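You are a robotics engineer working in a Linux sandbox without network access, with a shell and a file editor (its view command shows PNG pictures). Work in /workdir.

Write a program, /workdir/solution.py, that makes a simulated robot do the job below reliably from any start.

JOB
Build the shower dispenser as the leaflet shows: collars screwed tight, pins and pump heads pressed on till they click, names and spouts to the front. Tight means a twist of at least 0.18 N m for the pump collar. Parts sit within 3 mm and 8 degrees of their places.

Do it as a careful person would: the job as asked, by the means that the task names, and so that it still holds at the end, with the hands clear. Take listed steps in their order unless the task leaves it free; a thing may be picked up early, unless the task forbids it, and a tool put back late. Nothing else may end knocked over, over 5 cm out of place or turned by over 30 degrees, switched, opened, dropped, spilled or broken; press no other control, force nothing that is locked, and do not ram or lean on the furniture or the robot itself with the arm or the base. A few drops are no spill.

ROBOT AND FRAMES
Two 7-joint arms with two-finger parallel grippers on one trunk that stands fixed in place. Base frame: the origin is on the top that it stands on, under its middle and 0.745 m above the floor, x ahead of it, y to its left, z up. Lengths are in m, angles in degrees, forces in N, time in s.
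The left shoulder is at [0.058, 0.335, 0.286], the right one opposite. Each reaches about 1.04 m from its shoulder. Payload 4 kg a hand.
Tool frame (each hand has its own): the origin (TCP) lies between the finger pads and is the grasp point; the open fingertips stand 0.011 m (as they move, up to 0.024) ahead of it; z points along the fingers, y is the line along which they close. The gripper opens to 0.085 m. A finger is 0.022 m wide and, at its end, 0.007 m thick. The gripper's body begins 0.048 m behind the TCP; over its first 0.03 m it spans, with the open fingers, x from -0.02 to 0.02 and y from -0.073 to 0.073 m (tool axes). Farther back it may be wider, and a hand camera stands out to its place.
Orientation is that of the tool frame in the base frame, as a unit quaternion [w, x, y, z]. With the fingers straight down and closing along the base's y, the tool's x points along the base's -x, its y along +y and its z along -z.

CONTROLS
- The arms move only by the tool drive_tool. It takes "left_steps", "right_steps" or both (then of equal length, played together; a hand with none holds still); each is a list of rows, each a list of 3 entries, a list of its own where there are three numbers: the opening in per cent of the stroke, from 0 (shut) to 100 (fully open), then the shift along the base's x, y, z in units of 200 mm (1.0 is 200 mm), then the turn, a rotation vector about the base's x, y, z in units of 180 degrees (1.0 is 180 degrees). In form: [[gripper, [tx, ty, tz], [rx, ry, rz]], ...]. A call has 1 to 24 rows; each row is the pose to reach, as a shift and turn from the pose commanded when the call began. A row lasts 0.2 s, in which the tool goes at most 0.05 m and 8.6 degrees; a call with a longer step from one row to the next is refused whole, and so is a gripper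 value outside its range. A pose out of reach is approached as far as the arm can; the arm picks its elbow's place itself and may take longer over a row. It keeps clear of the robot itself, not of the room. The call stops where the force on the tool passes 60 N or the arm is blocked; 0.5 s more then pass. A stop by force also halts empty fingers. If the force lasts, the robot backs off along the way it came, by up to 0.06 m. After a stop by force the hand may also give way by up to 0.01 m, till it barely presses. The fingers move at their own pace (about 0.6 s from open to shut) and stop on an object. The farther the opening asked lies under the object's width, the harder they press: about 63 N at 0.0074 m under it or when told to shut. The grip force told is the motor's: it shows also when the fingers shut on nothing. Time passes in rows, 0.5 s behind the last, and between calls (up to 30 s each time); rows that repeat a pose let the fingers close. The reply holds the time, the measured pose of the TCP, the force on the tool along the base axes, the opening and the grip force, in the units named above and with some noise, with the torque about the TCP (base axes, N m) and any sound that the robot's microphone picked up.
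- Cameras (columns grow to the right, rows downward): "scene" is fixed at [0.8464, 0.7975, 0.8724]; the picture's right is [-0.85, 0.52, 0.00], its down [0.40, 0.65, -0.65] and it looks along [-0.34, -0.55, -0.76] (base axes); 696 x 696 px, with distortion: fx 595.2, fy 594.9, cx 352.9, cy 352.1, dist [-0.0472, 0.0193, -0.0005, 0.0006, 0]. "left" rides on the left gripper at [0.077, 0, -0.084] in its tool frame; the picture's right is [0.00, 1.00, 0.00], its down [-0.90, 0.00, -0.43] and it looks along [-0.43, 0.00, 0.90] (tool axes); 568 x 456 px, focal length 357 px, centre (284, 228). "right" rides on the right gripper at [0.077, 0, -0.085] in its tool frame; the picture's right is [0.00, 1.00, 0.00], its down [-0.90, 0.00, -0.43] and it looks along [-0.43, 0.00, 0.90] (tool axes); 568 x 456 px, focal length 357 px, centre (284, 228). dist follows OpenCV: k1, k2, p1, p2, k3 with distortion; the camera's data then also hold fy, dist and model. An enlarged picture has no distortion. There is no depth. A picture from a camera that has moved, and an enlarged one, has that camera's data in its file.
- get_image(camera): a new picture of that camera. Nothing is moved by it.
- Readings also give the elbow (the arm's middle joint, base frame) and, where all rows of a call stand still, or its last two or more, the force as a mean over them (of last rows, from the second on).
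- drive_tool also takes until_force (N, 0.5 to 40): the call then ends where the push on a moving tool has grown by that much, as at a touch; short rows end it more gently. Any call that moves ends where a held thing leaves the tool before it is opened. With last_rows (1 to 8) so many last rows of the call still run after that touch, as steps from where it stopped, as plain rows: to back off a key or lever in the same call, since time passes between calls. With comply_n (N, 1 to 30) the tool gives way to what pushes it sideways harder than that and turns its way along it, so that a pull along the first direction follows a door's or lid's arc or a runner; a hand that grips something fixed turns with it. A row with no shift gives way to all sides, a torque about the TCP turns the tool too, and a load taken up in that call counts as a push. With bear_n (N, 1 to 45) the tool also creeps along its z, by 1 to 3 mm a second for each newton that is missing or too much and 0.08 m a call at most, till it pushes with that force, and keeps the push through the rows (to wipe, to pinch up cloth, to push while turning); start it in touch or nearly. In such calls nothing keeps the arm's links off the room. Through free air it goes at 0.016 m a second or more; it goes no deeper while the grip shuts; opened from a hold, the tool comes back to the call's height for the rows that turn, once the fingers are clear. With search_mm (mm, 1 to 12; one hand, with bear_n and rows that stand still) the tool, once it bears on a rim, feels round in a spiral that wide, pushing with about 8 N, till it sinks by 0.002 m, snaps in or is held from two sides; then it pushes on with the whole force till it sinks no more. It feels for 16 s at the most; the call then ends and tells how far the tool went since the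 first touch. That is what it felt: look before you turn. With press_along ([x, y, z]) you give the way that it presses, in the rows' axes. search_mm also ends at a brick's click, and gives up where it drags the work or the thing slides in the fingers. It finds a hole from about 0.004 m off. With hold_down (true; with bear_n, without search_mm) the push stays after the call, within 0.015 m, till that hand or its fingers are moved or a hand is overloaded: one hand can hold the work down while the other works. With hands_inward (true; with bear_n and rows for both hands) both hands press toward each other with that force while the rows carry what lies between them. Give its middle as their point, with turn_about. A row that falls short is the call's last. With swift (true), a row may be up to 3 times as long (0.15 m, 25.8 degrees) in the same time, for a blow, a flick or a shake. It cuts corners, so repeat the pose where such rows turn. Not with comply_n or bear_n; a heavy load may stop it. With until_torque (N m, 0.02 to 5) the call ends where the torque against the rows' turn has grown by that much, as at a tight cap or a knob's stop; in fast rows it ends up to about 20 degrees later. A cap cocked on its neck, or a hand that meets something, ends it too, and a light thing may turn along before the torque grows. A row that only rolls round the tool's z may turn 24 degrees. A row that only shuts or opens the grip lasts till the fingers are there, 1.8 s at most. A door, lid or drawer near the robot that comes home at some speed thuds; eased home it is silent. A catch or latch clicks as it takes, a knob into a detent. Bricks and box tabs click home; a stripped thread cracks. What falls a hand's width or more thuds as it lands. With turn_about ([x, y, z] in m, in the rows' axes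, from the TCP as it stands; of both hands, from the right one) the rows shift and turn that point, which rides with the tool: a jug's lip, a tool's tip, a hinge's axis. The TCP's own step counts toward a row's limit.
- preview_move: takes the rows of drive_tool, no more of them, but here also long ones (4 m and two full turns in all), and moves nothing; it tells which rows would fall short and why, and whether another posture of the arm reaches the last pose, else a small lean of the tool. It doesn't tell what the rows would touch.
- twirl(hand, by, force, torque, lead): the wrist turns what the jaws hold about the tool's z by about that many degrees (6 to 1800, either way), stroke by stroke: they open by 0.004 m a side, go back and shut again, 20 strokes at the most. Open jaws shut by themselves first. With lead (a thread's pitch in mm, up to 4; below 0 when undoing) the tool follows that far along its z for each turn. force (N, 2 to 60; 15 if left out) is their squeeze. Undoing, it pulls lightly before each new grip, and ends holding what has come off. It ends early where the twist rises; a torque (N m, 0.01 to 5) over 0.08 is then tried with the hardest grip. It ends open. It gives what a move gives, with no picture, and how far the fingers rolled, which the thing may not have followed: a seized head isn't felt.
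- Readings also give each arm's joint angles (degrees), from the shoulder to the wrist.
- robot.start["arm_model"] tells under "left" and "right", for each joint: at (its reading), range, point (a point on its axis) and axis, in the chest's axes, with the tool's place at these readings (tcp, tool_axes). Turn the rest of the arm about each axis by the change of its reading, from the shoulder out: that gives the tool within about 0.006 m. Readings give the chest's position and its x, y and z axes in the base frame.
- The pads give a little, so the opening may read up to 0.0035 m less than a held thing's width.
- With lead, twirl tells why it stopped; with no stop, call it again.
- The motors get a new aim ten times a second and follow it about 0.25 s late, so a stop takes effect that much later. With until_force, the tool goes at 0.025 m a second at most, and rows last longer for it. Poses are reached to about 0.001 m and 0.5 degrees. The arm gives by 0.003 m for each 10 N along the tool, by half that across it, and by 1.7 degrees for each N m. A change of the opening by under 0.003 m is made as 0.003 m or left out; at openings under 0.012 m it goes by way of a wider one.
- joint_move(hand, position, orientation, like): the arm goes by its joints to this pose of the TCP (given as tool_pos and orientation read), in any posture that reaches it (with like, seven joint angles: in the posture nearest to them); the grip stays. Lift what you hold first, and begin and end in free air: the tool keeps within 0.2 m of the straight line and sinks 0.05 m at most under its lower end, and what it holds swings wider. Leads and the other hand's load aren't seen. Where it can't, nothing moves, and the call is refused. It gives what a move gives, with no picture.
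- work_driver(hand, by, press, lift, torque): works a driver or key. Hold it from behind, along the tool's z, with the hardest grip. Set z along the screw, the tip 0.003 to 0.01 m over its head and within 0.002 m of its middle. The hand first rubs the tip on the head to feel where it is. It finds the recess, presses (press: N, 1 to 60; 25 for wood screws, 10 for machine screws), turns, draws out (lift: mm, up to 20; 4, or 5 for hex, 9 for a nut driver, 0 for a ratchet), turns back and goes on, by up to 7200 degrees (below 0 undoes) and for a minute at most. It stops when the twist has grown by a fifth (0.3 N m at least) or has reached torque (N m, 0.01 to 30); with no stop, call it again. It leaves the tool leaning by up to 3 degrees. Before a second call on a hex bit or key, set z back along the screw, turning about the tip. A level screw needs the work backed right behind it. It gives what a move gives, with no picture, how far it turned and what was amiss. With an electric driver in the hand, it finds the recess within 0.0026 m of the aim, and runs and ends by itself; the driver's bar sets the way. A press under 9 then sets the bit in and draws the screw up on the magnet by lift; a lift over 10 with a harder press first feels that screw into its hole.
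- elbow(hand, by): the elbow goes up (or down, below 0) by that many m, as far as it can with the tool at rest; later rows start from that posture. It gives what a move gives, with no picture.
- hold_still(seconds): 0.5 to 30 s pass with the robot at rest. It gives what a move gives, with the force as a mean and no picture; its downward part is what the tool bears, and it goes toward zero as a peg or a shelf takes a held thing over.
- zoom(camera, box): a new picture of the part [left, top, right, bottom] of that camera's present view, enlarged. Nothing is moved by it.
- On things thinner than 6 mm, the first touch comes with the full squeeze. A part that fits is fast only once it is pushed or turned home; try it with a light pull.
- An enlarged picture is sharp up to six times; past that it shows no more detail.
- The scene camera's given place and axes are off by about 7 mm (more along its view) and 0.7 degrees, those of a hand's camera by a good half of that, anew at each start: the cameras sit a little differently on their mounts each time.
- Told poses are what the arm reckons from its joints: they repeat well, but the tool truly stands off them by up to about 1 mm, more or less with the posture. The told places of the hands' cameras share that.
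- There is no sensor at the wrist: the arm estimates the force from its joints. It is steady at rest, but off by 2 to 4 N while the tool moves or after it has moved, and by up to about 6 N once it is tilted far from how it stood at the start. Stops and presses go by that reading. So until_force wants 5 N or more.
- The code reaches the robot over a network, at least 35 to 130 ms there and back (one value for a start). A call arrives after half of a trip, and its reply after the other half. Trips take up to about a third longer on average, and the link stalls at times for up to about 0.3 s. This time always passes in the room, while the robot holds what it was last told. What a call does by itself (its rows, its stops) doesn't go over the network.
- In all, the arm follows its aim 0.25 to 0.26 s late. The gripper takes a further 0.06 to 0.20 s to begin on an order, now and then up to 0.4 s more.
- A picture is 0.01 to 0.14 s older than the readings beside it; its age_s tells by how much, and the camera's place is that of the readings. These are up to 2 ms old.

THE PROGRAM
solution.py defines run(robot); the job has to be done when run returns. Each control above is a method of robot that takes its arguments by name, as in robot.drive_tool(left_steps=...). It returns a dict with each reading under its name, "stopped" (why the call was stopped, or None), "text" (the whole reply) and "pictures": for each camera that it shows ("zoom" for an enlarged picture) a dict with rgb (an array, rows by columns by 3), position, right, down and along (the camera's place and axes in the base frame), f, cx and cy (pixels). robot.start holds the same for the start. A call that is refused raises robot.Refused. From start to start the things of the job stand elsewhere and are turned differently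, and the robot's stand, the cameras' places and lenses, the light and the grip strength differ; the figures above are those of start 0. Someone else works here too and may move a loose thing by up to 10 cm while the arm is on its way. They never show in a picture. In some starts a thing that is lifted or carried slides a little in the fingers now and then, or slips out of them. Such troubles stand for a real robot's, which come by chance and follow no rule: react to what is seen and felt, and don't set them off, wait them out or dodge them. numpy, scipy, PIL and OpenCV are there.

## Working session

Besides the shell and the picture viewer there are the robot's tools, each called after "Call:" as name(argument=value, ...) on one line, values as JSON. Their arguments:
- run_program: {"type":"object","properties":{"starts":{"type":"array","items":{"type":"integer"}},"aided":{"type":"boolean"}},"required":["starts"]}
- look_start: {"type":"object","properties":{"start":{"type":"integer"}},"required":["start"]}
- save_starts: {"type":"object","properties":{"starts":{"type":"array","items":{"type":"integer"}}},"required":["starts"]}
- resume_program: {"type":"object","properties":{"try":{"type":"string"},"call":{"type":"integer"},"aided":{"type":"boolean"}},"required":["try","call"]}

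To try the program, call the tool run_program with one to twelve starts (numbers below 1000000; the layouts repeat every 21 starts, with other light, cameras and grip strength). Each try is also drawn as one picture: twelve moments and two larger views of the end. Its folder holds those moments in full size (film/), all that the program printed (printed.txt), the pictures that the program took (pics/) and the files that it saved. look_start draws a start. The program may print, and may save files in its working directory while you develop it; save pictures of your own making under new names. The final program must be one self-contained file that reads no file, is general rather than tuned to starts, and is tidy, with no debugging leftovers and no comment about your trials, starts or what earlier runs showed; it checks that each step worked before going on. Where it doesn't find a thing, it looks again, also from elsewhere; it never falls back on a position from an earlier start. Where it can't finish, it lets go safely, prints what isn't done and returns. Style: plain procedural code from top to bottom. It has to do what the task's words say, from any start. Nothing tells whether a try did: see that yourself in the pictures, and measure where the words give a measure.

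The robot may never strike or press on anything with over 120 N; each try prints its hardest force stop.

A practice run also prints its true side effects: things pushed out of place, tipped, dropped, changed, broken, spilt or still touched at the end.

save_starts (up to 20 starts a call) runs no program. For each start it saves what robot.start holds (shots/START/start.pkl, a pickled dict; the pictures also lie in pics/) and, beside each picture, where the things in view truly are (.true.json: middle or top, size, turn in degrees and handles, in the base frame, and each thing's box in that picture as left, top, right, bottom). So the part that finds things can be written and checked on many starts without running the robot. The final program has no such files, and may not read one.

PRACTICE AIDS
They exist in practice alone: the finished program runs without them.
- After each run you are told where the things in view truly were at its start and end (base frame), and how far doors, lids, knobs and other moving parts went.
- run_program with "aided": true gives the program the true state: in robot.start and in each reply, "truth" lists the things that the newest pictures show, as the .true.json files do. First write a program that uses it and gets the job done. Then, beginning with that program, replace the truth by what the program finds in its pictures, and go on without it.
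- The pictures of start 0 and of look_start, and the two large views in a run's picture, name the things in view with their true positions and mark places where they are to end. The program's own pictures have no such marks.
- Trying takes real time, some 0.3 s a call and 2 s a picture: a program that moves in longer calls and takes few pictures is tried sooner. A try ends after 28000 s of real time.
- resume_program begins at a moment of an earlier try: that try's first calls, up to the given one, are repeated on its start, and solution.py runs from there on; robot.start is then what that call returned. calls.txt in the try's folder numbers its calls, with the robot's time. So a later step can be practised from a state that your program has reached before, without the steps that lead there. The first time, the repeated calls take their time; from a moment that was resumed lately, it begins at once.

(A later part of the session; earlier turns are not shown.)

Call:
run_program(starts=[1,2,3,5,7,8,10,11,13,14,18,20], aided=true)

```text
start 1: the program ran to its end; ended at 2834 s after 1664 calls; force stops 0; side effects: none; picture: runs/020_start1/film.png
truly, at the start (base frame, m): refill bottle middle [0.45, -0.047, 0.064], turned 90.0 degrees; name plate middle [0.655, -0.129, 0.027], turned 90.0 degrees; dosing pump middle [0.45, 0.385, 0.078], turned 90.0 degrees; refill bottle middle [0.486, -0.249, 0.022], turned -24.0 degrees; name plate middle [0.655, 0.035, 0.027], turned 90.0 degrees; dosing pump middle [0.45, 0.467, 0.078], turned 90.0 degrees; refill bottle middle [0.45, 0.035, 0.064], turned 90.0 degrees; name plate middle [0.655, -0.047, 0.027], turned 90.0 degrees; dosing pump middle [0.45, 0.549, 0.078], turned 90.0 degrees;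 locking bar middle [0.64, 0.21, 0.025], turned 90.0 degrees; drip trough middle [0.518, -0.05, 0.02], turned 90.0 degrees; drip grid middle [0.592, -0.05, 0.023], turned 90.0 degrees; pump collar middle [0.515, 0.385, 0.022], turned 90.0 degrees; pump head middle [0.594, 0.385, 0.021], turned 90.0 degrees; pump collar middle [0.497, 0.464, 0.022], turned -174.0 degrees; pump head middle [0.594, 0.467, 0.021], turned 90.0 degrees
truly, at the end (base frame, m): refill bottle middle [0.485, 0.147, 0.07], turned 90.0 degrees; name plate middle [0.515, 0.147, 0.039], turned 90.0 degrees; dosing pump middle [0.484, 0.148, 0.09], turned 62.0 degrees; refill bottle middle [0.485, 0.21, 0.07], turned 180.0 degrees; name plate middle [0.515, 0.21, 0.039], turned 90.0 degrees; dosing pump middle [0.389, 0.351, 0.013], turned -137.0 degrees; refill bottle middle [0.485, 0.272, 0.07], turned 180.0 degrees; name plate middle [0.515, 0.271, 0.039], turned 90.0 degrees; dosing pump middle [0.485, 0.273, 0.091], turned 42.0 degrees; locking bar middle [0.485, 0.21, 0.104], turned 90.0 degrees; drip trough middle [0.546, 0.21, 0.026], turned 90.0 degrees; drip grid middle [0.545, 0.21, 0.032], turned 90.0 degrees; pump collar middle [0.535, 0.34, 0.027], turned -11.0 degrees; pump head middle [0.503, 0.148, 0.153], turned 90.0 degrees; pump collar middle [0.497, 0.464, 0.022], turned -173.0 degrees; pump head middle [0.594, 0.467, 0.021], turned 90.0 degrees
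Not done: ['pump of the orange bottle', 'collar of the orange bottle', 'collar of the blue bottle', 'head of the orange bottle', 'head of the blue bottle']

start 2: the program ran to its end; ended at 1937 s after 1245 calls; force stops 0; side effects: none; picture: runs/020_start2/film.png
truly, at the start (base frame, m): refill bottle middle [0.214, -0.069, 0.064], turned 45.0 degrees; name plate middle [0.301, -0.272, 0.027], turned 45.0 degrees; dosing pump middle [0.52, 0.237, 0.078], turned 45.0 degrees; refill bottle middle [0.107, -0.228, 0.022], turned 156.0 degrees; name plate middle [0.417, -0.156, 0.027], turned 45.0 degrees; dosing pump middle [0.578, 0.295, 0.078], turned 45.0 degrees; refill bottle middle [0.353, 0.118, 0.064], turned 52.0 degrees; name plate middle [0.359, -0.214, 0.027], turned 45.0 degrees; dosing pump middle [0.636, 0.353, 0.078], turned 45.0 degrees; locking bar middle [0.53, -0.021, 0.025], turned 45.0 degrees; drip trough middle [0.26, -0.119, 0.02], turned 45.0 degrees; drip grid middle [0.313, -0.171, 0.023], turned 45.0 degrees; pump collar middle [0.566, 0.191, 0.022], turned 45.0 degrees; pump head middle [0.621, 0.135, 0.021], turned 45.0 degrees; pump collar middle [0.641, 0.242, 0.022], turned 129.0 degrees; pump head middle [0.679, 0.193, 0.021], turned 45.0 degrees
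truly, at the end (base frame, m): refill bottle middle [0.377, 0.044, 0.07], turned 45.0 degrees; name plate middle [0.398, 0.023, 0.039], turned 46.0 degrees; dosing pump middle [0.52, 0.237, 0.078], turned 45.0 degrees; refill bottle middle [0.421, 0.088, 0.07], turned 136.0 degrees; name plate middle [0.442, 0.067, 0.039], turned 45.0 degrees; dosing pump middle [0.421, 0.088, 0.09], turned 6.0 degrees; refill bottle middle [0.353, 0.199, 0.049], turned 142.0 degrees; name plate middle [0.435, -0.047, 0.018], turned 55.0 degrees; dosing pump middle [0.378, 0.044, 0.09], turned -29.0 degrees; locking bar middle [0.421, 0.088, 0.104], turned 45.0 degrees; drip trough middle [0.464, 0.045, 0.026], turned 45.0 degrees; drip grid middle [0.464, 0.045, 0.032], turned 45.0 degrees; pump collar middle [0.377, 0.044, 0.117], turned -18.0 degrees; pump head middle [0.621, 0.135, 0.021], turned 45.0 degrees; pump collar middle [0.421, 0.088, 0.117], turned 104.0 degrees; pump head middle [0.244, -0.066, 0.021], turned 46.0 degrees
Not done: ['blue name plate', 'blue bottle', 'pump of the blue bottle', 'collar of the blue bottle', 'head of the orange bottle', 'head of the blue bottle']

start 3: the program ran to its end; ended at 3496 s after 2199 calls; force stops 0; side effects: pumps pump on the floor; picture: runs/020_start3/film.png
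truly, at the start (base frame, m): refill bottle middle [0.45, -0.047, 0.064], turned 90.0 degrees; name plate middle [0.655, -0.129, 0.027], turned 90.0 degrees; dosing pump middle [0.45, 0.385, 0.078], turned 90.0 degrees; refill bottle middle [0.501, -0.254, 0.022], turned -61.0 degrees; name plate middle [0.655, 0.035, 0.027], turned 90.0 degrees; dosing pump middle [0.45, 0.467, 0.078], turned 90.0 degrees; refill bottle middle [0.45, 0.035, 0.064], turned 90.0 degrees; name plate middle [0.655, -0.047, 0.027], turned 90.0 degrees; dosing pump middle [0.45, 0.549, 0.078], turned 90.0 degrees; locking bar middle [0.64, 0.21, 0.025], turned 90.0 degrees; drip trough middle [0.512, -0.032, 0.02], turned 90.0 degrees; drip grid middle [0.588, -0.07, 0.023], turned 101.0 degrees; pump collar middle [0.498, 0.402, 0.022], turned -164.0 degrees; pump head middle [0.587, 0.39, 0.021], turned -93.0 degrees; pump collar middle [0.515, 0.467, 0.022], turned 90.0 degrees; pump head middle [0.594, 0.467, 0.021], turned 90.0 degrees
truly, at the end (base frame, m): refill bottle middle [0.486, 0.147, 0.07], turned 90.0 degrees; name plate middle [0.562, 0.002, 0.015], turned 149.0 degrees; dosing pump middle [0.487, 0.147, 0.09], turned 19.0 degrees; refill bottle middle [0.485, 0.21, 0.07], turned 0.0 degrees; name plate middle [0.594, 0.159, 0.015], turned 90.0 degrees; dosing pump middle [0.485, 0.21, 0.09], turned 36.0 degrees; refill bottle middle [0.485, 0.272, 0.07], turned 90.0 degrees; name plate middle [0.515, 0.272, 0.039], turned 90.0 degrees; dosing pump middle [0.897, 0.201, -0.737], turned 163.0 degrees; locking bar middle [0.486, 0.21, 0.104], turned 90.0 degrees; drip trough middle [0.545, 0.209, 0.026], turned 90.0 degrees; drip grid middle [0.545, 0.21, 0.032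], turned 90.0 degrees; pump collar middle [0.486, 0.147, 0.117], turned 151.0 degrees; pump head middle [0.504, 0.21, 0.153], turned 90.0 degrees; pump collar middle [0.515, 0.467, 0.022], turned 90.0 degrees; pump head middle [0.505, 0.147, 0.153], turned 90.0 degrees
Not done: ['green name plate', 'orange name plate', 'pump of the blue bottle', 'collar of the blue bottle', 'head of the blue bottle']

start 5: the program ran to its end; ended at 4035 s after 2438 calls; force stops 0; side effects: none; picture: runs/020_start5/film.png
truly, at the start (base frame, m): refill bottle middle [0.013, -0.177, 0.022], turned -64.0 degrees; name plate middle [0.301, -0.272, 0.027], turned 45.0 degrees; dosing pump middle [0.52, 0.237, 0.078], turned 45.0 degrees; name plate middle [0.417, -0.156, 0.027], turned 45.0 degrees; dosing pump middle [0.578, 0.295, 0.078], turned 45.0 degrees; refill bottle middle [0.272, -0.011, 0.064], turned 45.0 degrees; name plate middle [0.359, -0.214, 0.027], turned 45.0 degrees; dosing pump middle [0.636, 0.353, 0.078], turned 45.0 degrees; locking bar middle [0.53, -0.021, 0.025], turned 45.0 degrees; drip trough middle [0.26, -0.119, 0.02], turned 45.0 degrees; drip grid middle [0.313, -0.171, 0.023], turned 45.0 degrees; pump collar middle [0.566, 0.191, 0.022], turned 45.0 degrees; pump head middle [0.621, 0.135, 0.021], turned 45.0 degrees; pump collar middle [0.612, 0.235, 0.022], turned 144.0 degrees; pump head middle [0.679, 0.193, 0.021], turned 45.0 degrees; pump collar middle [0.697, 0.307, 0.022], turned -46.0 degrees
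truly, at the end (base frame, m): refill bottle middle [0.378, 0.045, 0.07], turned -45.0 degrees; name plate middle [0.399, 0.023, 0.039], turned 45.0 degrees; dosing pump middle [0.271, -0.044, 0.033], turned -180.0 degrees; refill bottle middle [0.271, -0.02, 0.034], turned 84.0 degrees; name plate middle [0.443, 0.068, 0.039], turned 45.0 degrees; dosing pump middle [0.378, 0.045, 0.09], turned 31.0 degrees; refill bottle middle [0.465, 0.132, 0.07], turned 45.0 degrees; name plate middle [0.228, -0.175, 0.015], turned 45.0 degrees; dosing pump middle [0.465, 0.132, 0.09], turned -117.0 degrees; locking bar middle [0.505, 0.008, 0.015], turned 45.0 degrees; drip trough middle [0.464, 0.045, 0.026], turned 45.0 degrees; drip grid middle [0.464, 0.045, 0.032], turned 45.0 degrees; pump collar middle [0.378, 0.045, 0.117], turned 11.0 degrees; pump head middle [0.478, 0.118, 0.152], turned 43.0 degrees; pump collar middle [0.272, -0.072, 0.034], turned -180.0 degrees; pump head middle [0.391, 0.031, 0.153], turned 45.0 degrees
Not done: ['blue name plate', 'locking bar', 'collar of the orange bottle', 'head of the orange bottle']

start 7: the program ran to its end; ended at 3040 s after 1746 calls; force stops 0; side effects: none; picture: runs/020_start7/film.png
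truly, at the start (base frame, m): refill bottle middle [0.5, -0.105, 0.064], turned 2.0 degrees; name plate middle [0.655, -0.129, 0.027], turned 90.0 degrees; dosing pump middle [0.45, 0.385, 0.078], turned 90.0 degrees; refill bottle middle [0.437, -0.106, 0.064], turned 1.0 degrees; name plate middle [0.655, 0.035, 0.027], turned 90.0 degrees; dosing pump middle [0.45, 0.467, 0.078], turned 90.0 degrees; refill bottle middle [0.504, 0.025, 0.064], turned 148.0 degrees; name plate middle [0.655, -0.047, 0.027], turned 90.0 degrees; dosing pump middle [0.45, 0.549, 0.078], turned 90.0 degrees; locking bar middle [0.64, 0.21, 0.025], turned 90.0 degrees; drip trough middle [0.548, -0.177, 0.02], turned 2.0 degrees; drip grid middle [0.592, -0.05, 0.023], turned 90.0 degrees; pump collar middle [0.515, 0.385, 0.022], turned 90.0 degrees; pump head middle [0.594, 0.385, 0.021], turned 90.0 degrees; pump collar middle [0.517, 0.458, 0.022], turned -69.0 degrees; pump head middle [0.594, 0.467, 0.021], turned 90.0 degrees
truly, at the end (base frame, m): refill bottle middle [0.485, 0.148, 0.07], turned 92.0 degrees; name plate middle [0.566, 0.015, 0.027], turned -89.0 degrees; dosing pump middle [0.47, 0.4, 0.02], turned -127.0 degrees; refill bottle middle [0.485, 0.209, 0.07], turned 0.0 degrees; name plate middle [0.515, 0.21, 0.039], turned 90.0 degrees; dosing pump middle [0.484, 0.147, 0.09], turned 55.0 degrees; refill bottle middle [0.484, 0.272, 0.07], turned -90.0 degrees; name plate middle [0.514, 0.269, 0.046], turned 90.0 degrees; dosing pump middle [0.483, 0.272, 0.09], turned -158.0 degrees; locking bar middle [0.485, 0.21, 0.104], turned 90.0 degrees; drip trough middle [0.545, 0.209, 0.026], turned -90.0 degrees; drip grid middle [0.544, 0.209, 0.032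], turned 90.0 degrees; pump collar middle [0.518, 0.39, 0.022], turned 83.0 degrees; pump head middle [0.502, 0.273, 0.153], turned 91.0 degrees; pump collar middle [0.485, 0.148, 0.117], turned -70.0 degrees; pump head middle [0.594, 0.467, 0.021], turned 90.0 degrees
Not done: ['green name plate', 'pump of the orange bottle', 'collar of the orange bottle', 'head of the green bottle', 'head of the orange bottle']

start 8: the program ran to its end; ended at 2652 s after 1540 calls; force stops 0; side effects: none; picture: runs/020_start8/film.png
truly, at the start (base frame, m): refill bottle middle [0.091, -0.227, 0.022], turned -132.0 degrees; name plate middle [0.301, -0.272, 0.027], turned 45.0 degrees; dosing pump middle [0.52, 0.237, 0.078], turned 45.0 degrees; refill bottle middle [0.095, -0.126, 0.064], turned 46.0 degrees; name plate middle [0.417, -0.156, 0.027], turned 45.0 degrees; dosing pump middle [0.578, 0.295, 0.078], turned 45.0 degrees; refill bottle middle [0.272, -0.011, 0.064], turned 45.0 degrees; name plate middle [0.359, -0.214, 0.027], turned 45.0 degrees; dosing pump middle [0.636, 0.353, 0.078], turned 45.0 degrees; locking bar middle [0.53, -0.021, 0.025], turned 45.0 degrees; drip trough middle [0.26, -0.119, 0.02], turned 45.0 degrees; drip grid middle [0.313, -0.171, 0.023], turned 45.0 degrees; pump collar middle [0.566, 0.191, 0.022], turned 45.0 degrees; pump head middle [0.61, 0.139, 0.021], turned 122.0 degrees; pump collar middle [0.624, 0.249, 0.022], turned 45.0 degrees; pump head middle [0.679, 0.193, 0.021], turned 45.0 degrees
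truly, at the end (base frame, m): refill bottle middle [0.378, 0.045, 0.07], turned 45.0 degrees; name plate middle [0.398, 0.023, 0.039], turned 45.0 degrees; dosing pump middle [0.42, 0.089, 0.09], turned -9.0 degrees; refill bottle middle [0.42, 0.089, 0.07], turned 135.0 degrees; name plate middle [0.442, 0.067, 0.039], turned 45.0 degrees; dosing pump middle [0.595, 0.242, 0.02], turned -49.0 degrees; refill bottle middle [0.465, 0.132, 0.07], turned 45.0 degrees; name plate middle [0.405, -0.137, 0.027], turned -138.0 degrees; dosing pump middle [0.618, 0.319, 0.069], turned 50.0 degrees; locking bar middle [0.421, 0.089, 0.104], turned 45.0 degrees; drip trough middle [0.462, 0.046, 0.026], turned 45.0 degrees; drip grid middle [0.462, 0.046, 0.032], turned 45.0 degrees; pump collar middle [0.42, 0.089, 0.117], turned 16.0 degrees; pump head middle [0.61, 0.139, 0.021], turned 122.0 degrees; pump collar middle [0.627, 0.24, 0.022], turned 40.0 degrees; pump head middle [0.679, 0.193, 0.021], turned 45.0 degrees
Not done: ['blue name plate', 'pump of the green bottle', 'pump of the blue bottle', 'collar of the green bottle', 'collar of the blue bottle', 'head of the green bottle', 'head of the blue bottle']

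start 10: the program ran to its end; ended at 3723 s after 2382 calls; force stops 0; side effects: none; picture: runs/020_start10/film.png
truly, at the start (base frame, m): refill bottle middle [0.211, -0.045, 0.064], turned -4.0 degrees; name plate middle [0.301, -0.272, 0.027], turned 45.0 degrees; dosing pump middle [0.52, 0.237, 0.078], turned 45.0 degrees; refill bottle middle [0.156, -0.127, 0.064], turned 45.0 degrees; name plate middle [0.417, -0.156, 0.027], turned 45.0 degrees; dosing pump middle [0.578, 0.295, 0.078], turned 45.0 degrees; refill bottle middle [0.272, -0.011, 0.064], turned 45.0 degrees; name plate middle [0.359, -0.214, 0.027], turned 45.0 degrees; dosing pump middle [0.636, 0.353, 0.078], turned 45.0 degrees; locking bar middle [0.53, -0.021, 0.025], turned 45.0 degrees; drip trough middle [0.26, -0.119, 0.02], turned 45.0 degrees; drip grid middle [0.313, -0.171, 0.023], turned 45.0 degrees; pump collar middle [0.566, 0.191, 0.022], turned 45.0 degrees; pump head middle [0.621, 0.135, 0.021], turned 45.0 degrees; pump collar middle [0.624, 0.249, 0.022], turned 45.0 degrees; pump head middle [0.679, 0.193, 0.021], turned 45.0 degrees
truly, at the end (base frame, m): refill bottle middle [0.377, 0.044, 0.07], turned 46.0 degrees; name plate middle [0.398, 0.024, 0.039], turned 45.0 degrees; dosing pump middle [0.42, 0.089, 0.09], turned 27.0 degrees; refill bottle middle [0.421, 0.089, 0.07], turned 46.0 degrees; name plate middle [0.442, 0.067, 0.039], turned 45.0 degrees; dosing pump middle [0.376, 0.044, 0.09], turned 81.0 degrees; refill bottle middle [0.465, 0.133, 0.07], turned 45.0 degrees; name plate middle [0.324, -0.119, 0.027], turned 60.0 degrees; dosing pump middle [0.465, 0.133, 0.09], turned 38.0 degrees; locking bar middle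 [0.421, 0.089, 0.104], turned 45.0 degrees; drip trough middle [0.462, 0.046, 0.026], turned 45.0 degrees; drip grid middle [0.462, 0.046, 0.032], turned 45.0 degrees; pump collar middle [0.465, 0.133, 0.117], turned 7.0 degrees; pump head middle [0.614, 0.18, 0.021], turned 111.0 degrees; pump collar middle [0.421, 0.089, 0.117], turned 21.0 degrees; pump head middle [0.176, -0.099, 0.021], turned 45.0 degrees
Not done: ['blue name plate', 'head of the green bottle', 'head of the orange bottle']

start 11: the program ran to its end; ended at 4329 s after 2315 calls; force stops 3, the hardest at 70 N; side effects: pumps pin on the floor; picture: runs/020_start11/film.png
truly, at the start (base frame, m): refill bottle middle [0.18, -0.075, 0.064], turned 57.0 degrees; name plate middle [0.301, -0.272, 0.027], turned 45.0 degrees; dosing pump middle [0.52, 0.237, 0.078], turned 45.0 degrees; refill bottle middle [0.125, -0.131, 0.064], turned 65.0 degrees; name plate middle [0.417, -0.156, 0.027], turned 45.0 degrees; dosing pump middle [0.578, 0.295, 0.078], turned 45.0 degrees; refill bottle middle [0.266, 0.006, 0.064], turned -160.0 degrees; name plate middle [0.359, -0.214, 0.027], turned 45.0 degrees; dosing pump middle [0.636, 0.353, 0.078], turned 45.0 degrees; locking bar middle [0.53, -0.021, 0.025], turned 45.0 degrees; drip trough middle [0.26, -0.119, 0.02], turned 45.0 degrees; drip grid middle [0.313, -0.171, 0.023], turned 45.0 degrees; pump collar middle [0.566, 0.191, 0.022], turned 45.0 degrees; pump head middle [0.621, 0.135, 0.021], turned 45.0 degrees; pump collar middle [0.624, 0.249, 0.022], turned 45.0 degrees; pump head middle [0.679, 0.193, 0.021], turned 45.0 degrees
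truly, at the end (base frame, m): refill bottle middle [0.377, 0.043, 0.07], turned 135.0 degrees; name plate middle [0.398, 0.022, 0.039], turned 45.0 degrees; dosing pump middle [0.465, 0.131, 0.09], turned 61.0 degrees; name plate middle [0.442, 0.066, 0.039], turned 45.0 degrees; dosing pump middle [0.378, 0.044, 0.091], turned 103.0 degrees; refill bottle middle [0.465, 0.131, 0.07], turned -135.0 degrees; name plate middle [0.486, 0.11, 0.039], turned 45.0 degrees; dosing pump middle [0.422, 0.088, 0.09], turned -10.0 degrees; locking bar middle [0.422, 0.087, 0.104], turned 45.0 degrees; drip trough middle [0.464, 0.045, 0.026], turned 45.0 degrees; drip grid middle [0.464, 0.045, 0.032], turned 45.0 degrees; pump collar middle [0.56, 0.256, 0.022], turned 52.0 degrees; pump head middle [0.478, 0.118, 0.153], turned 45.0 degrees; pump collar middle [0.465, 0.131, 0.117], turned 4.0 degrees; pump head middle [0.545, 0.034, 0.021], turned -150.0 degrees; pump collar middle [0.421, 0.088, 0.117], turned 23.0 degrees
Not done: ['second pin', 'collar of the green bottle', 'head of the green bottle']

start 13: the program ran to its end; ended at 1563 s after 972 calls; force stops 0; side effects: none; picture: runs/020_start13/film.png
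truly, at the start (base frame, m): name plate middle [0.337, -0.307, 0.027], turned 45.0 degrees; dosing pump middle [0.555, 0.202, 0.078], turned 45.0 degrees; name plate middle [0.453, -0.191, 0.027], turned 45.0 degrees; dosing pump middle [0.613, 0.26, 0.078], turned 45.0 degrees; refill bottle middle [0.308, -0.046, 0.064], turned 45.0 degrees; name plate middle [0.395, -0.249, 0.027], turned 45.0 degrees; dosing pump middle [0.671, 0.317, 0.078], turned 45.0 degrees; locking bar middle [0.566, -0.057, 0.025], turned 45.0 degrees; drip trough middle [0.296, -0.154, 0.02], turned 45.0 degrees; drip grid middle [0.348, -0.206, 0.023], turned 45.0 degrees; pump collar middle [0.601, 0.156, 0.022], turned 45.0 degrees; pump head middle [0.653, 0.098, 0.021], turned -46.0 degrees; pump collar middle [0.659, 0.214, 0.022], turned 45.0 degrees; pump head middle [0.715, 0.158, 0.021], turned 45.0 degrees; pump collar middle [0.717, 0.272, 0.022], turned 45.0 degrees; pump head middle [0.773, 0.216, 0.021], turned 45.0 degrees
truly, at the end (base frame, m): refill bottle middle [0.412, 0.009, 0.07], turned 135.0 degrees; name plate middle [0.433, -0.012, 0.039], turned 45.0 degrees; dosing pump middle [0.5, 0.097, 0.091], turned 26.0 degrees; refill bottle middle [0.456, 0.054, 0.07], turned 46.0 degrees; name plate middle [0.477, 0.032, 0.039], turned 45.0 degrees; dosing pump middle [0.394, 0.09, 0.037], turned -107.0 degrees; refill bottle middle [0.5, 0.097, 0.07], turned 135.0 degrees; name plate middle [0.476, -0.09, 0.015], turned 45.0 degrees; dosing pump middle [0.456, 0.053, 0.09], turned 36.0 degrees; locking bar middle [0.456, 0.054, 0.104], turned 45.0 degrees; drip trough middle [0.497, 0.011, 0.026], turned 45.0 degrees; drip grid middle [0.497, 0.011, 0.032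], turned 45.0 degrees; pump collar middle [0.601, 0.156, 0.022], turned 45.0 degrees; pump head middle [0.653, 0.098, 0.021], turned -47.0 degrees; pump collar middle [0.305, -0.103, 0.027], turned -77.0 degrees; pump head middle [0.714, 0.158, 0.021], turned 45.0 degrees
CRASH collar of the blue bottle
Not done: ['blue name plate', 'first pin', 'pump of the green bottle', 'collar of the green bottle', 'collar of the blue bottle', 'head of the green bottle', 'head of the orange bottle', 'head of the blue bottle']

start 14: the program ran to its end; ended at 4536 s after 2634 calls; force stops 1, the hardest at 69 N; side effects: pumps green plate on the floor; pumps pin on the floor; picture: runs/020_start14/film.png
truly, at the start (base frame, m): refill bottle middle [0.487, -0.253, 0.022], turned -13.0 degrees; name plate middle [0.655, -0.129, 0.027], turned 90.0 degrees; dosing pump middle [0.45, 0.385, 0.078], turned 90.0 degrees; refill bottle middle [0.329, -0.157, 0.022], turned -97.0 degrees; name plate middle [0.655, 0.035, 0.027], turned 90.0 degrees; dosing pump middle [0.45, 0.467, 0.078], turned 90.0 degrees; refill bottle middle [0.421, 0.046, 0.064], turned -143.0 degrees; name plate middle [0.655, -0.047, 0.027], turned 90.0 degrees; dosing pump middle [0.45, 0.549, 0.078], turned 90.0 degrees; locking bar middle [0.64, 0.21, 0.025], turned 90.0 degrees; drip trough middle [0.518, -0.05, 0.02], turned 90.0 degrees; drip grid middle [0.592, -0.05, 0.023], turned 90.0 degrees; pump collar middle [0.502, 0.404, 0.022], turned 154.0 degrees; pump head middle [0.594, 0.385, 0.021], turned 90.0 degrees; pump collar middle [0.515, 0.467, 0.022], turned 90.0 degrees; pump head middle [0.594, 0.467, 0.021], turned 90.0 degrees
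truly, at the end (base frame, m): refill bottle middle [0.484, 0.149, 0.07], turned 180.0 degrees; name plate middle [0.836, -0.063, -0.742], turned 7.0 degrees; dosing pump middle [0.485, 0.21, 0.09], turned 45.0 degrees; refill bottle middle [0.485, 0.21, 0.07], turned 0.0 degrees; name plate middle [0.515, 0.211, 0.039], turned 90.0 degrees; dosing pump middle [0.506, 0.356, 0.02], turned -105.0 degrees; refill bottle middle [0.484, 0.271, 0.07], turned -90.0 degrees; name plate middle [0.46, -0.112, 0.015], turned 90.0 degrees; dosing pump middle [0.484, 0.272, 0.09], turned 66.0 degrees; locking bar middle [0.65, 0.209, 0.025], turned 88.0 degrees; drip trough middle [0.545, 0.211, 0.026], turned 90.0 degrees; drip grid middle [0.606, 0.17, 0.023], turned 84.0 degrees; pump collar middle [0.484, 0.271, 0.117], turned 143.0 degrees; pump head middle [0.503, 0.272, 0.153], turned 91.0 degrees; pump collar middle [0.485, 0.21, 0.117], turned 48.0 degrees; pump head middle [0.594, 0.467, 0.021], turned 90.0 degrees
Not done: ['drip grid', 'green name plate', 'blue name plate', 'locking bar', 'second pin', 'pump of the green bottle', 'collar of the green bottle', 'head of the green bottle']

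start 18: the program ran to its end; ended at 7058 s after 3436 calls; force stops 0; side effects: pumps orange bottle on the floor; pumps pin on the floor; picture: runs/020_start18/film.png
truly, at the start (base frame, m): refill bottle middle [0.44, -0.122, 0.064], turned -81.0 degrees; name plate middle [0.655, -0.129, 0.027], turned 90.0 degrees; dosing pump middle [0.45, 0.385, 0.078], turned 90.0 degrees; refill bottle middle [0.613, -0.251, 0.022], turned -142.0 degrees; name plate middle [0.655, 0.035, 0.027], turned 90.0 degrees; dosing pump middle [0.45, 0.467, 0.078], turned 90.0 degrees; refill bottle middle [0.416, 0.155, 0.064], turned 166.0 degrees; name plate middle [0.655, -0.047, 0.027], turned 90.0 degrees; dosing pump middle [0.45, 0.549, 0.078], turned 90.0 degrees; locking bar middle [0.64, 0.21, 0.025], turned 90.0 degrees; drip trough middle [0.518, -0.05, 0.02], turned 90.0 degrees; drip grid middle [0.592, -0.05, 0.023], turned 90.0 degrees; pump collar middle [0.495, 0.392, 0.022], turned -96.0 degrees; pump head middle [0.61, 0.392, 0.021], turned 78.0 degrees; pump collar middle [0.515, 0.467, 0.022], turned 90.0 degrees; pump head middle [0.594, 0.467, 0.021], turned 90.0 degrees
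truly, at the end (base frame, m): refill bottle middle [0.486, 0.148, 0.07], turned 0.0 degrees; name plate middle [0.534, -0.029, 0.034], turned 178.0 degrees; dosing pump middle [0.451, 0.263, 0.094], turned 79.0 degrees; refill bottle middle [1.186, -0.2, -0.723], turned 117.0 degrees; name plate middle [0.617, 0.06, 0.015], turned 65.0 degrees; dosing pump middle [0.45, 0.467, 0.078], turned 90.0 degrees; refill bottle middle [0.469, 0.265, 0.085], turned -83.0 degrees; name plate middle [0.64, -0.019, 0.021], turned 83.0 degrees; dosing pump middle [0.487, 0.149, 0.091], turned 5.0 degrees; locking bar middle [0.457, 0.204, 0.113], turned 114.0 degrees; drip trough middle [0.545, 0.209, 0.026], turned 90.0 degrees; drip grid middle [0.558, -0.113, 0.03], turned -16.0 degrees; pump collar middle [0.495, 0.392, 0.022], turned -96.0 degrees; pump head middle [0.61, 0.392, 0.021], turned 78.0 degrees; pump collar middle [0.608, 0.338, 0.027], turned 87.0 degrees; pump head middle [0.594, 0.467, 0.021], turned 90.0 degrees
Not done: ['drip grid', 'green name plate', 'orange name plate', 'blue name plate', 'orange bottle', 'locking bar', 'first pin', 'second pin', 'pump of the orange bottle', 'collar of the green bottle', 'collar of the orange bottle', 'collar of the blue bottle', 'head of the green bottle', 'head of the orange bottle', 'head of the blue bottle']

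start 20: the program ran to its end; ended at 3901 s after 2148 calls; force stops 0; side effects: none; picture: runs/020_start20/film.png
truly, at the start (base frame, m): refill bottle middle [0.194, -0.079, 0.064], turned -145.0 degrees; name plate middle [0.301, -0.272, 0.027], turned 45.0 degrees; dosing pump middle [0.52, 0.237, 0.078], turned 45.0 degrees; refill bottle middle [0.004, -0.101, 0.022], turned -116.0 degrees; name plate middle [0.417, -0.156, 0.027], turned 45.0 degrees; dosing pump middle [0.578, 0.295, 0.078], turned 45.0 degrees; refill bottle middle [0.272, -0.011, 0.064], turned 45.0 degrees; name plate middle [0.359, -0.214, 0.027], turned 45.0 degrees; dosing pump middle [0.636, 0.353, 0.078], turned 45.0 degrees; locking bar middle [0.53, -0.021, 0.025], turned 45.0 degrees; drip trough middle [0.26, -0.119, 0.02], turned 45.0 degrees; drip grid middle [0.313, -0.171, 0.023], turned 45.0 degrees; pump collar middle [0.572, 0.179, 0.022], turned -4.0 degrees; pump head middle [0.621, 0.135, 0.021], turned 45.0 degrees; pump collar middle [0.624, 0.249, 0.022], turned 45.0 degrees; pump head middle [0.661, 0.21, 0.021], turned 138.0 degrees
truly, at the end (base frame, m): refill bottle middle [0.377, 0.045, 0.07], turned -134.0 degrees; name plate middle [0.398, 0.025, 0.039], turned 45.0 degrees; dosing pump middle [0.376, 0.046, 0.09], turned 14.0 degrees; refill bottle middle [0.421, 0.09, 0.07], turned -135.0 degrees; name plate middle [0.442, 0.067, 0.039], turned 45.0 degrees; dosing pump middle [0.42, 0.09, 0.09], turned 9.0 degrees; refill bottle middle [0.464, 0.132, 0.07], turned 45.0 degrees; name plate middle [0.486, 0.111, 0.039], turned 45.0 degrees; dosing pump middle [0.464, 0.132, 0.091], turned -153.0 degrees; locking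 bar middle [0.421, 0.089, 0.104], turned 45.0 degrees; drip trough middle [0.463, 0.047, 0.026], turned 45.0 degrees; drip grid middle [0.464, 0.048, 0.032], turned 44.0 degrees; pump collar middle [0.421, 0.09, 0.117], turned -66.0 degrees; pump head middle [0.389, 0.032, 0.153], turned 45.0 degrees; pump collar middle [0.377, 0.045, 0.117], turned -17.0 degrees; pump head middle [0.434, 0.077, 0.153], turned 45.0 degrees
Not done: ['collar of the blue bottle', 'head of the blue bottle']
```

```bash
cd /workdir; ls; wc -l dev/p*.py; cat dev/odd.sh dev/lg.sh
```

```text
dev
leaf.png
m.png
m1.png
ov.py
ov1.png
ov2.png
ov3.png
pics
rect.py
runs
shots
solution.py
start0
    8 dev/p0_head.py
  207 dev/p1_geom.py
  133 dev/p2_parts.py
  164 dev/p3_fit.py
  132 dev/p3b_search.py
  113 dev/p4_arm.py
  203 dev/p5_move.py
  352 dev/p6_look.py
  180 dev/p7_plan.py
  418 dev/p8_work.py
   90 dev/p9_run.py
 2000 total
#!/bin/bash
# odd.sh run : only unusual lines
dev/lg.sh $1 '===== drip trough' 2000 "inspected (0.[89]|1.0)|take .*True|stroke|  plan .*False|FORCE|force on the tool changed|'snap'|push_home.*True|come_upright.*(left|right)|tighten|measured .* (0.[89]|1.0)|MOVED twirl|  press |recognise|seek|survey" | awk '{ if ($0 ~ /MOVED/) { n=split($0,a,/[][]/); split(a[2],p," "); split(a[4],q," "); d=sqrt((p[1]-q[1])^2+(p[2]-q[2])^2+(p[3]-q[3])^2); if (d<'${3:-12}') next } ; if ($0 ~ / short /) next; if ($0 ~ /=====/) {h=$0; next}; if (h) {print h; h=""}; print }' | cut -c1-140 | head -${2:-80}
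#!/bin/bash
# lg.sh run 'from pattern' [lines] [extra exclude]
grep -v -E "snap (left|right|scene)|travel.*True|choose_goal.*True|inspect.*True|  base |look_in_hand.*True|put .*True|feel_round|  done ${4:+|$4}" /workdir/runs/$1/log.txt | sed -n "/$2/,\$p" | sed -E "s/stopped in row [0-9]+ \((left|right) hand\): //g; s/the force on the tool changed by as much as was asked[^']*', [^}]*/FORCE/; s/it sank and bears again[^']*'/SANK/; s/the held thing left the tool[^}]*/LEFT/; s/ of the / /g; s/ cpu0\.[0-9]//; s/  +/ /g; s/([0-9]\.[0-9][0-9])[0-9]+/\1/g" | cut -c1-150 | head -${3:-100}
```

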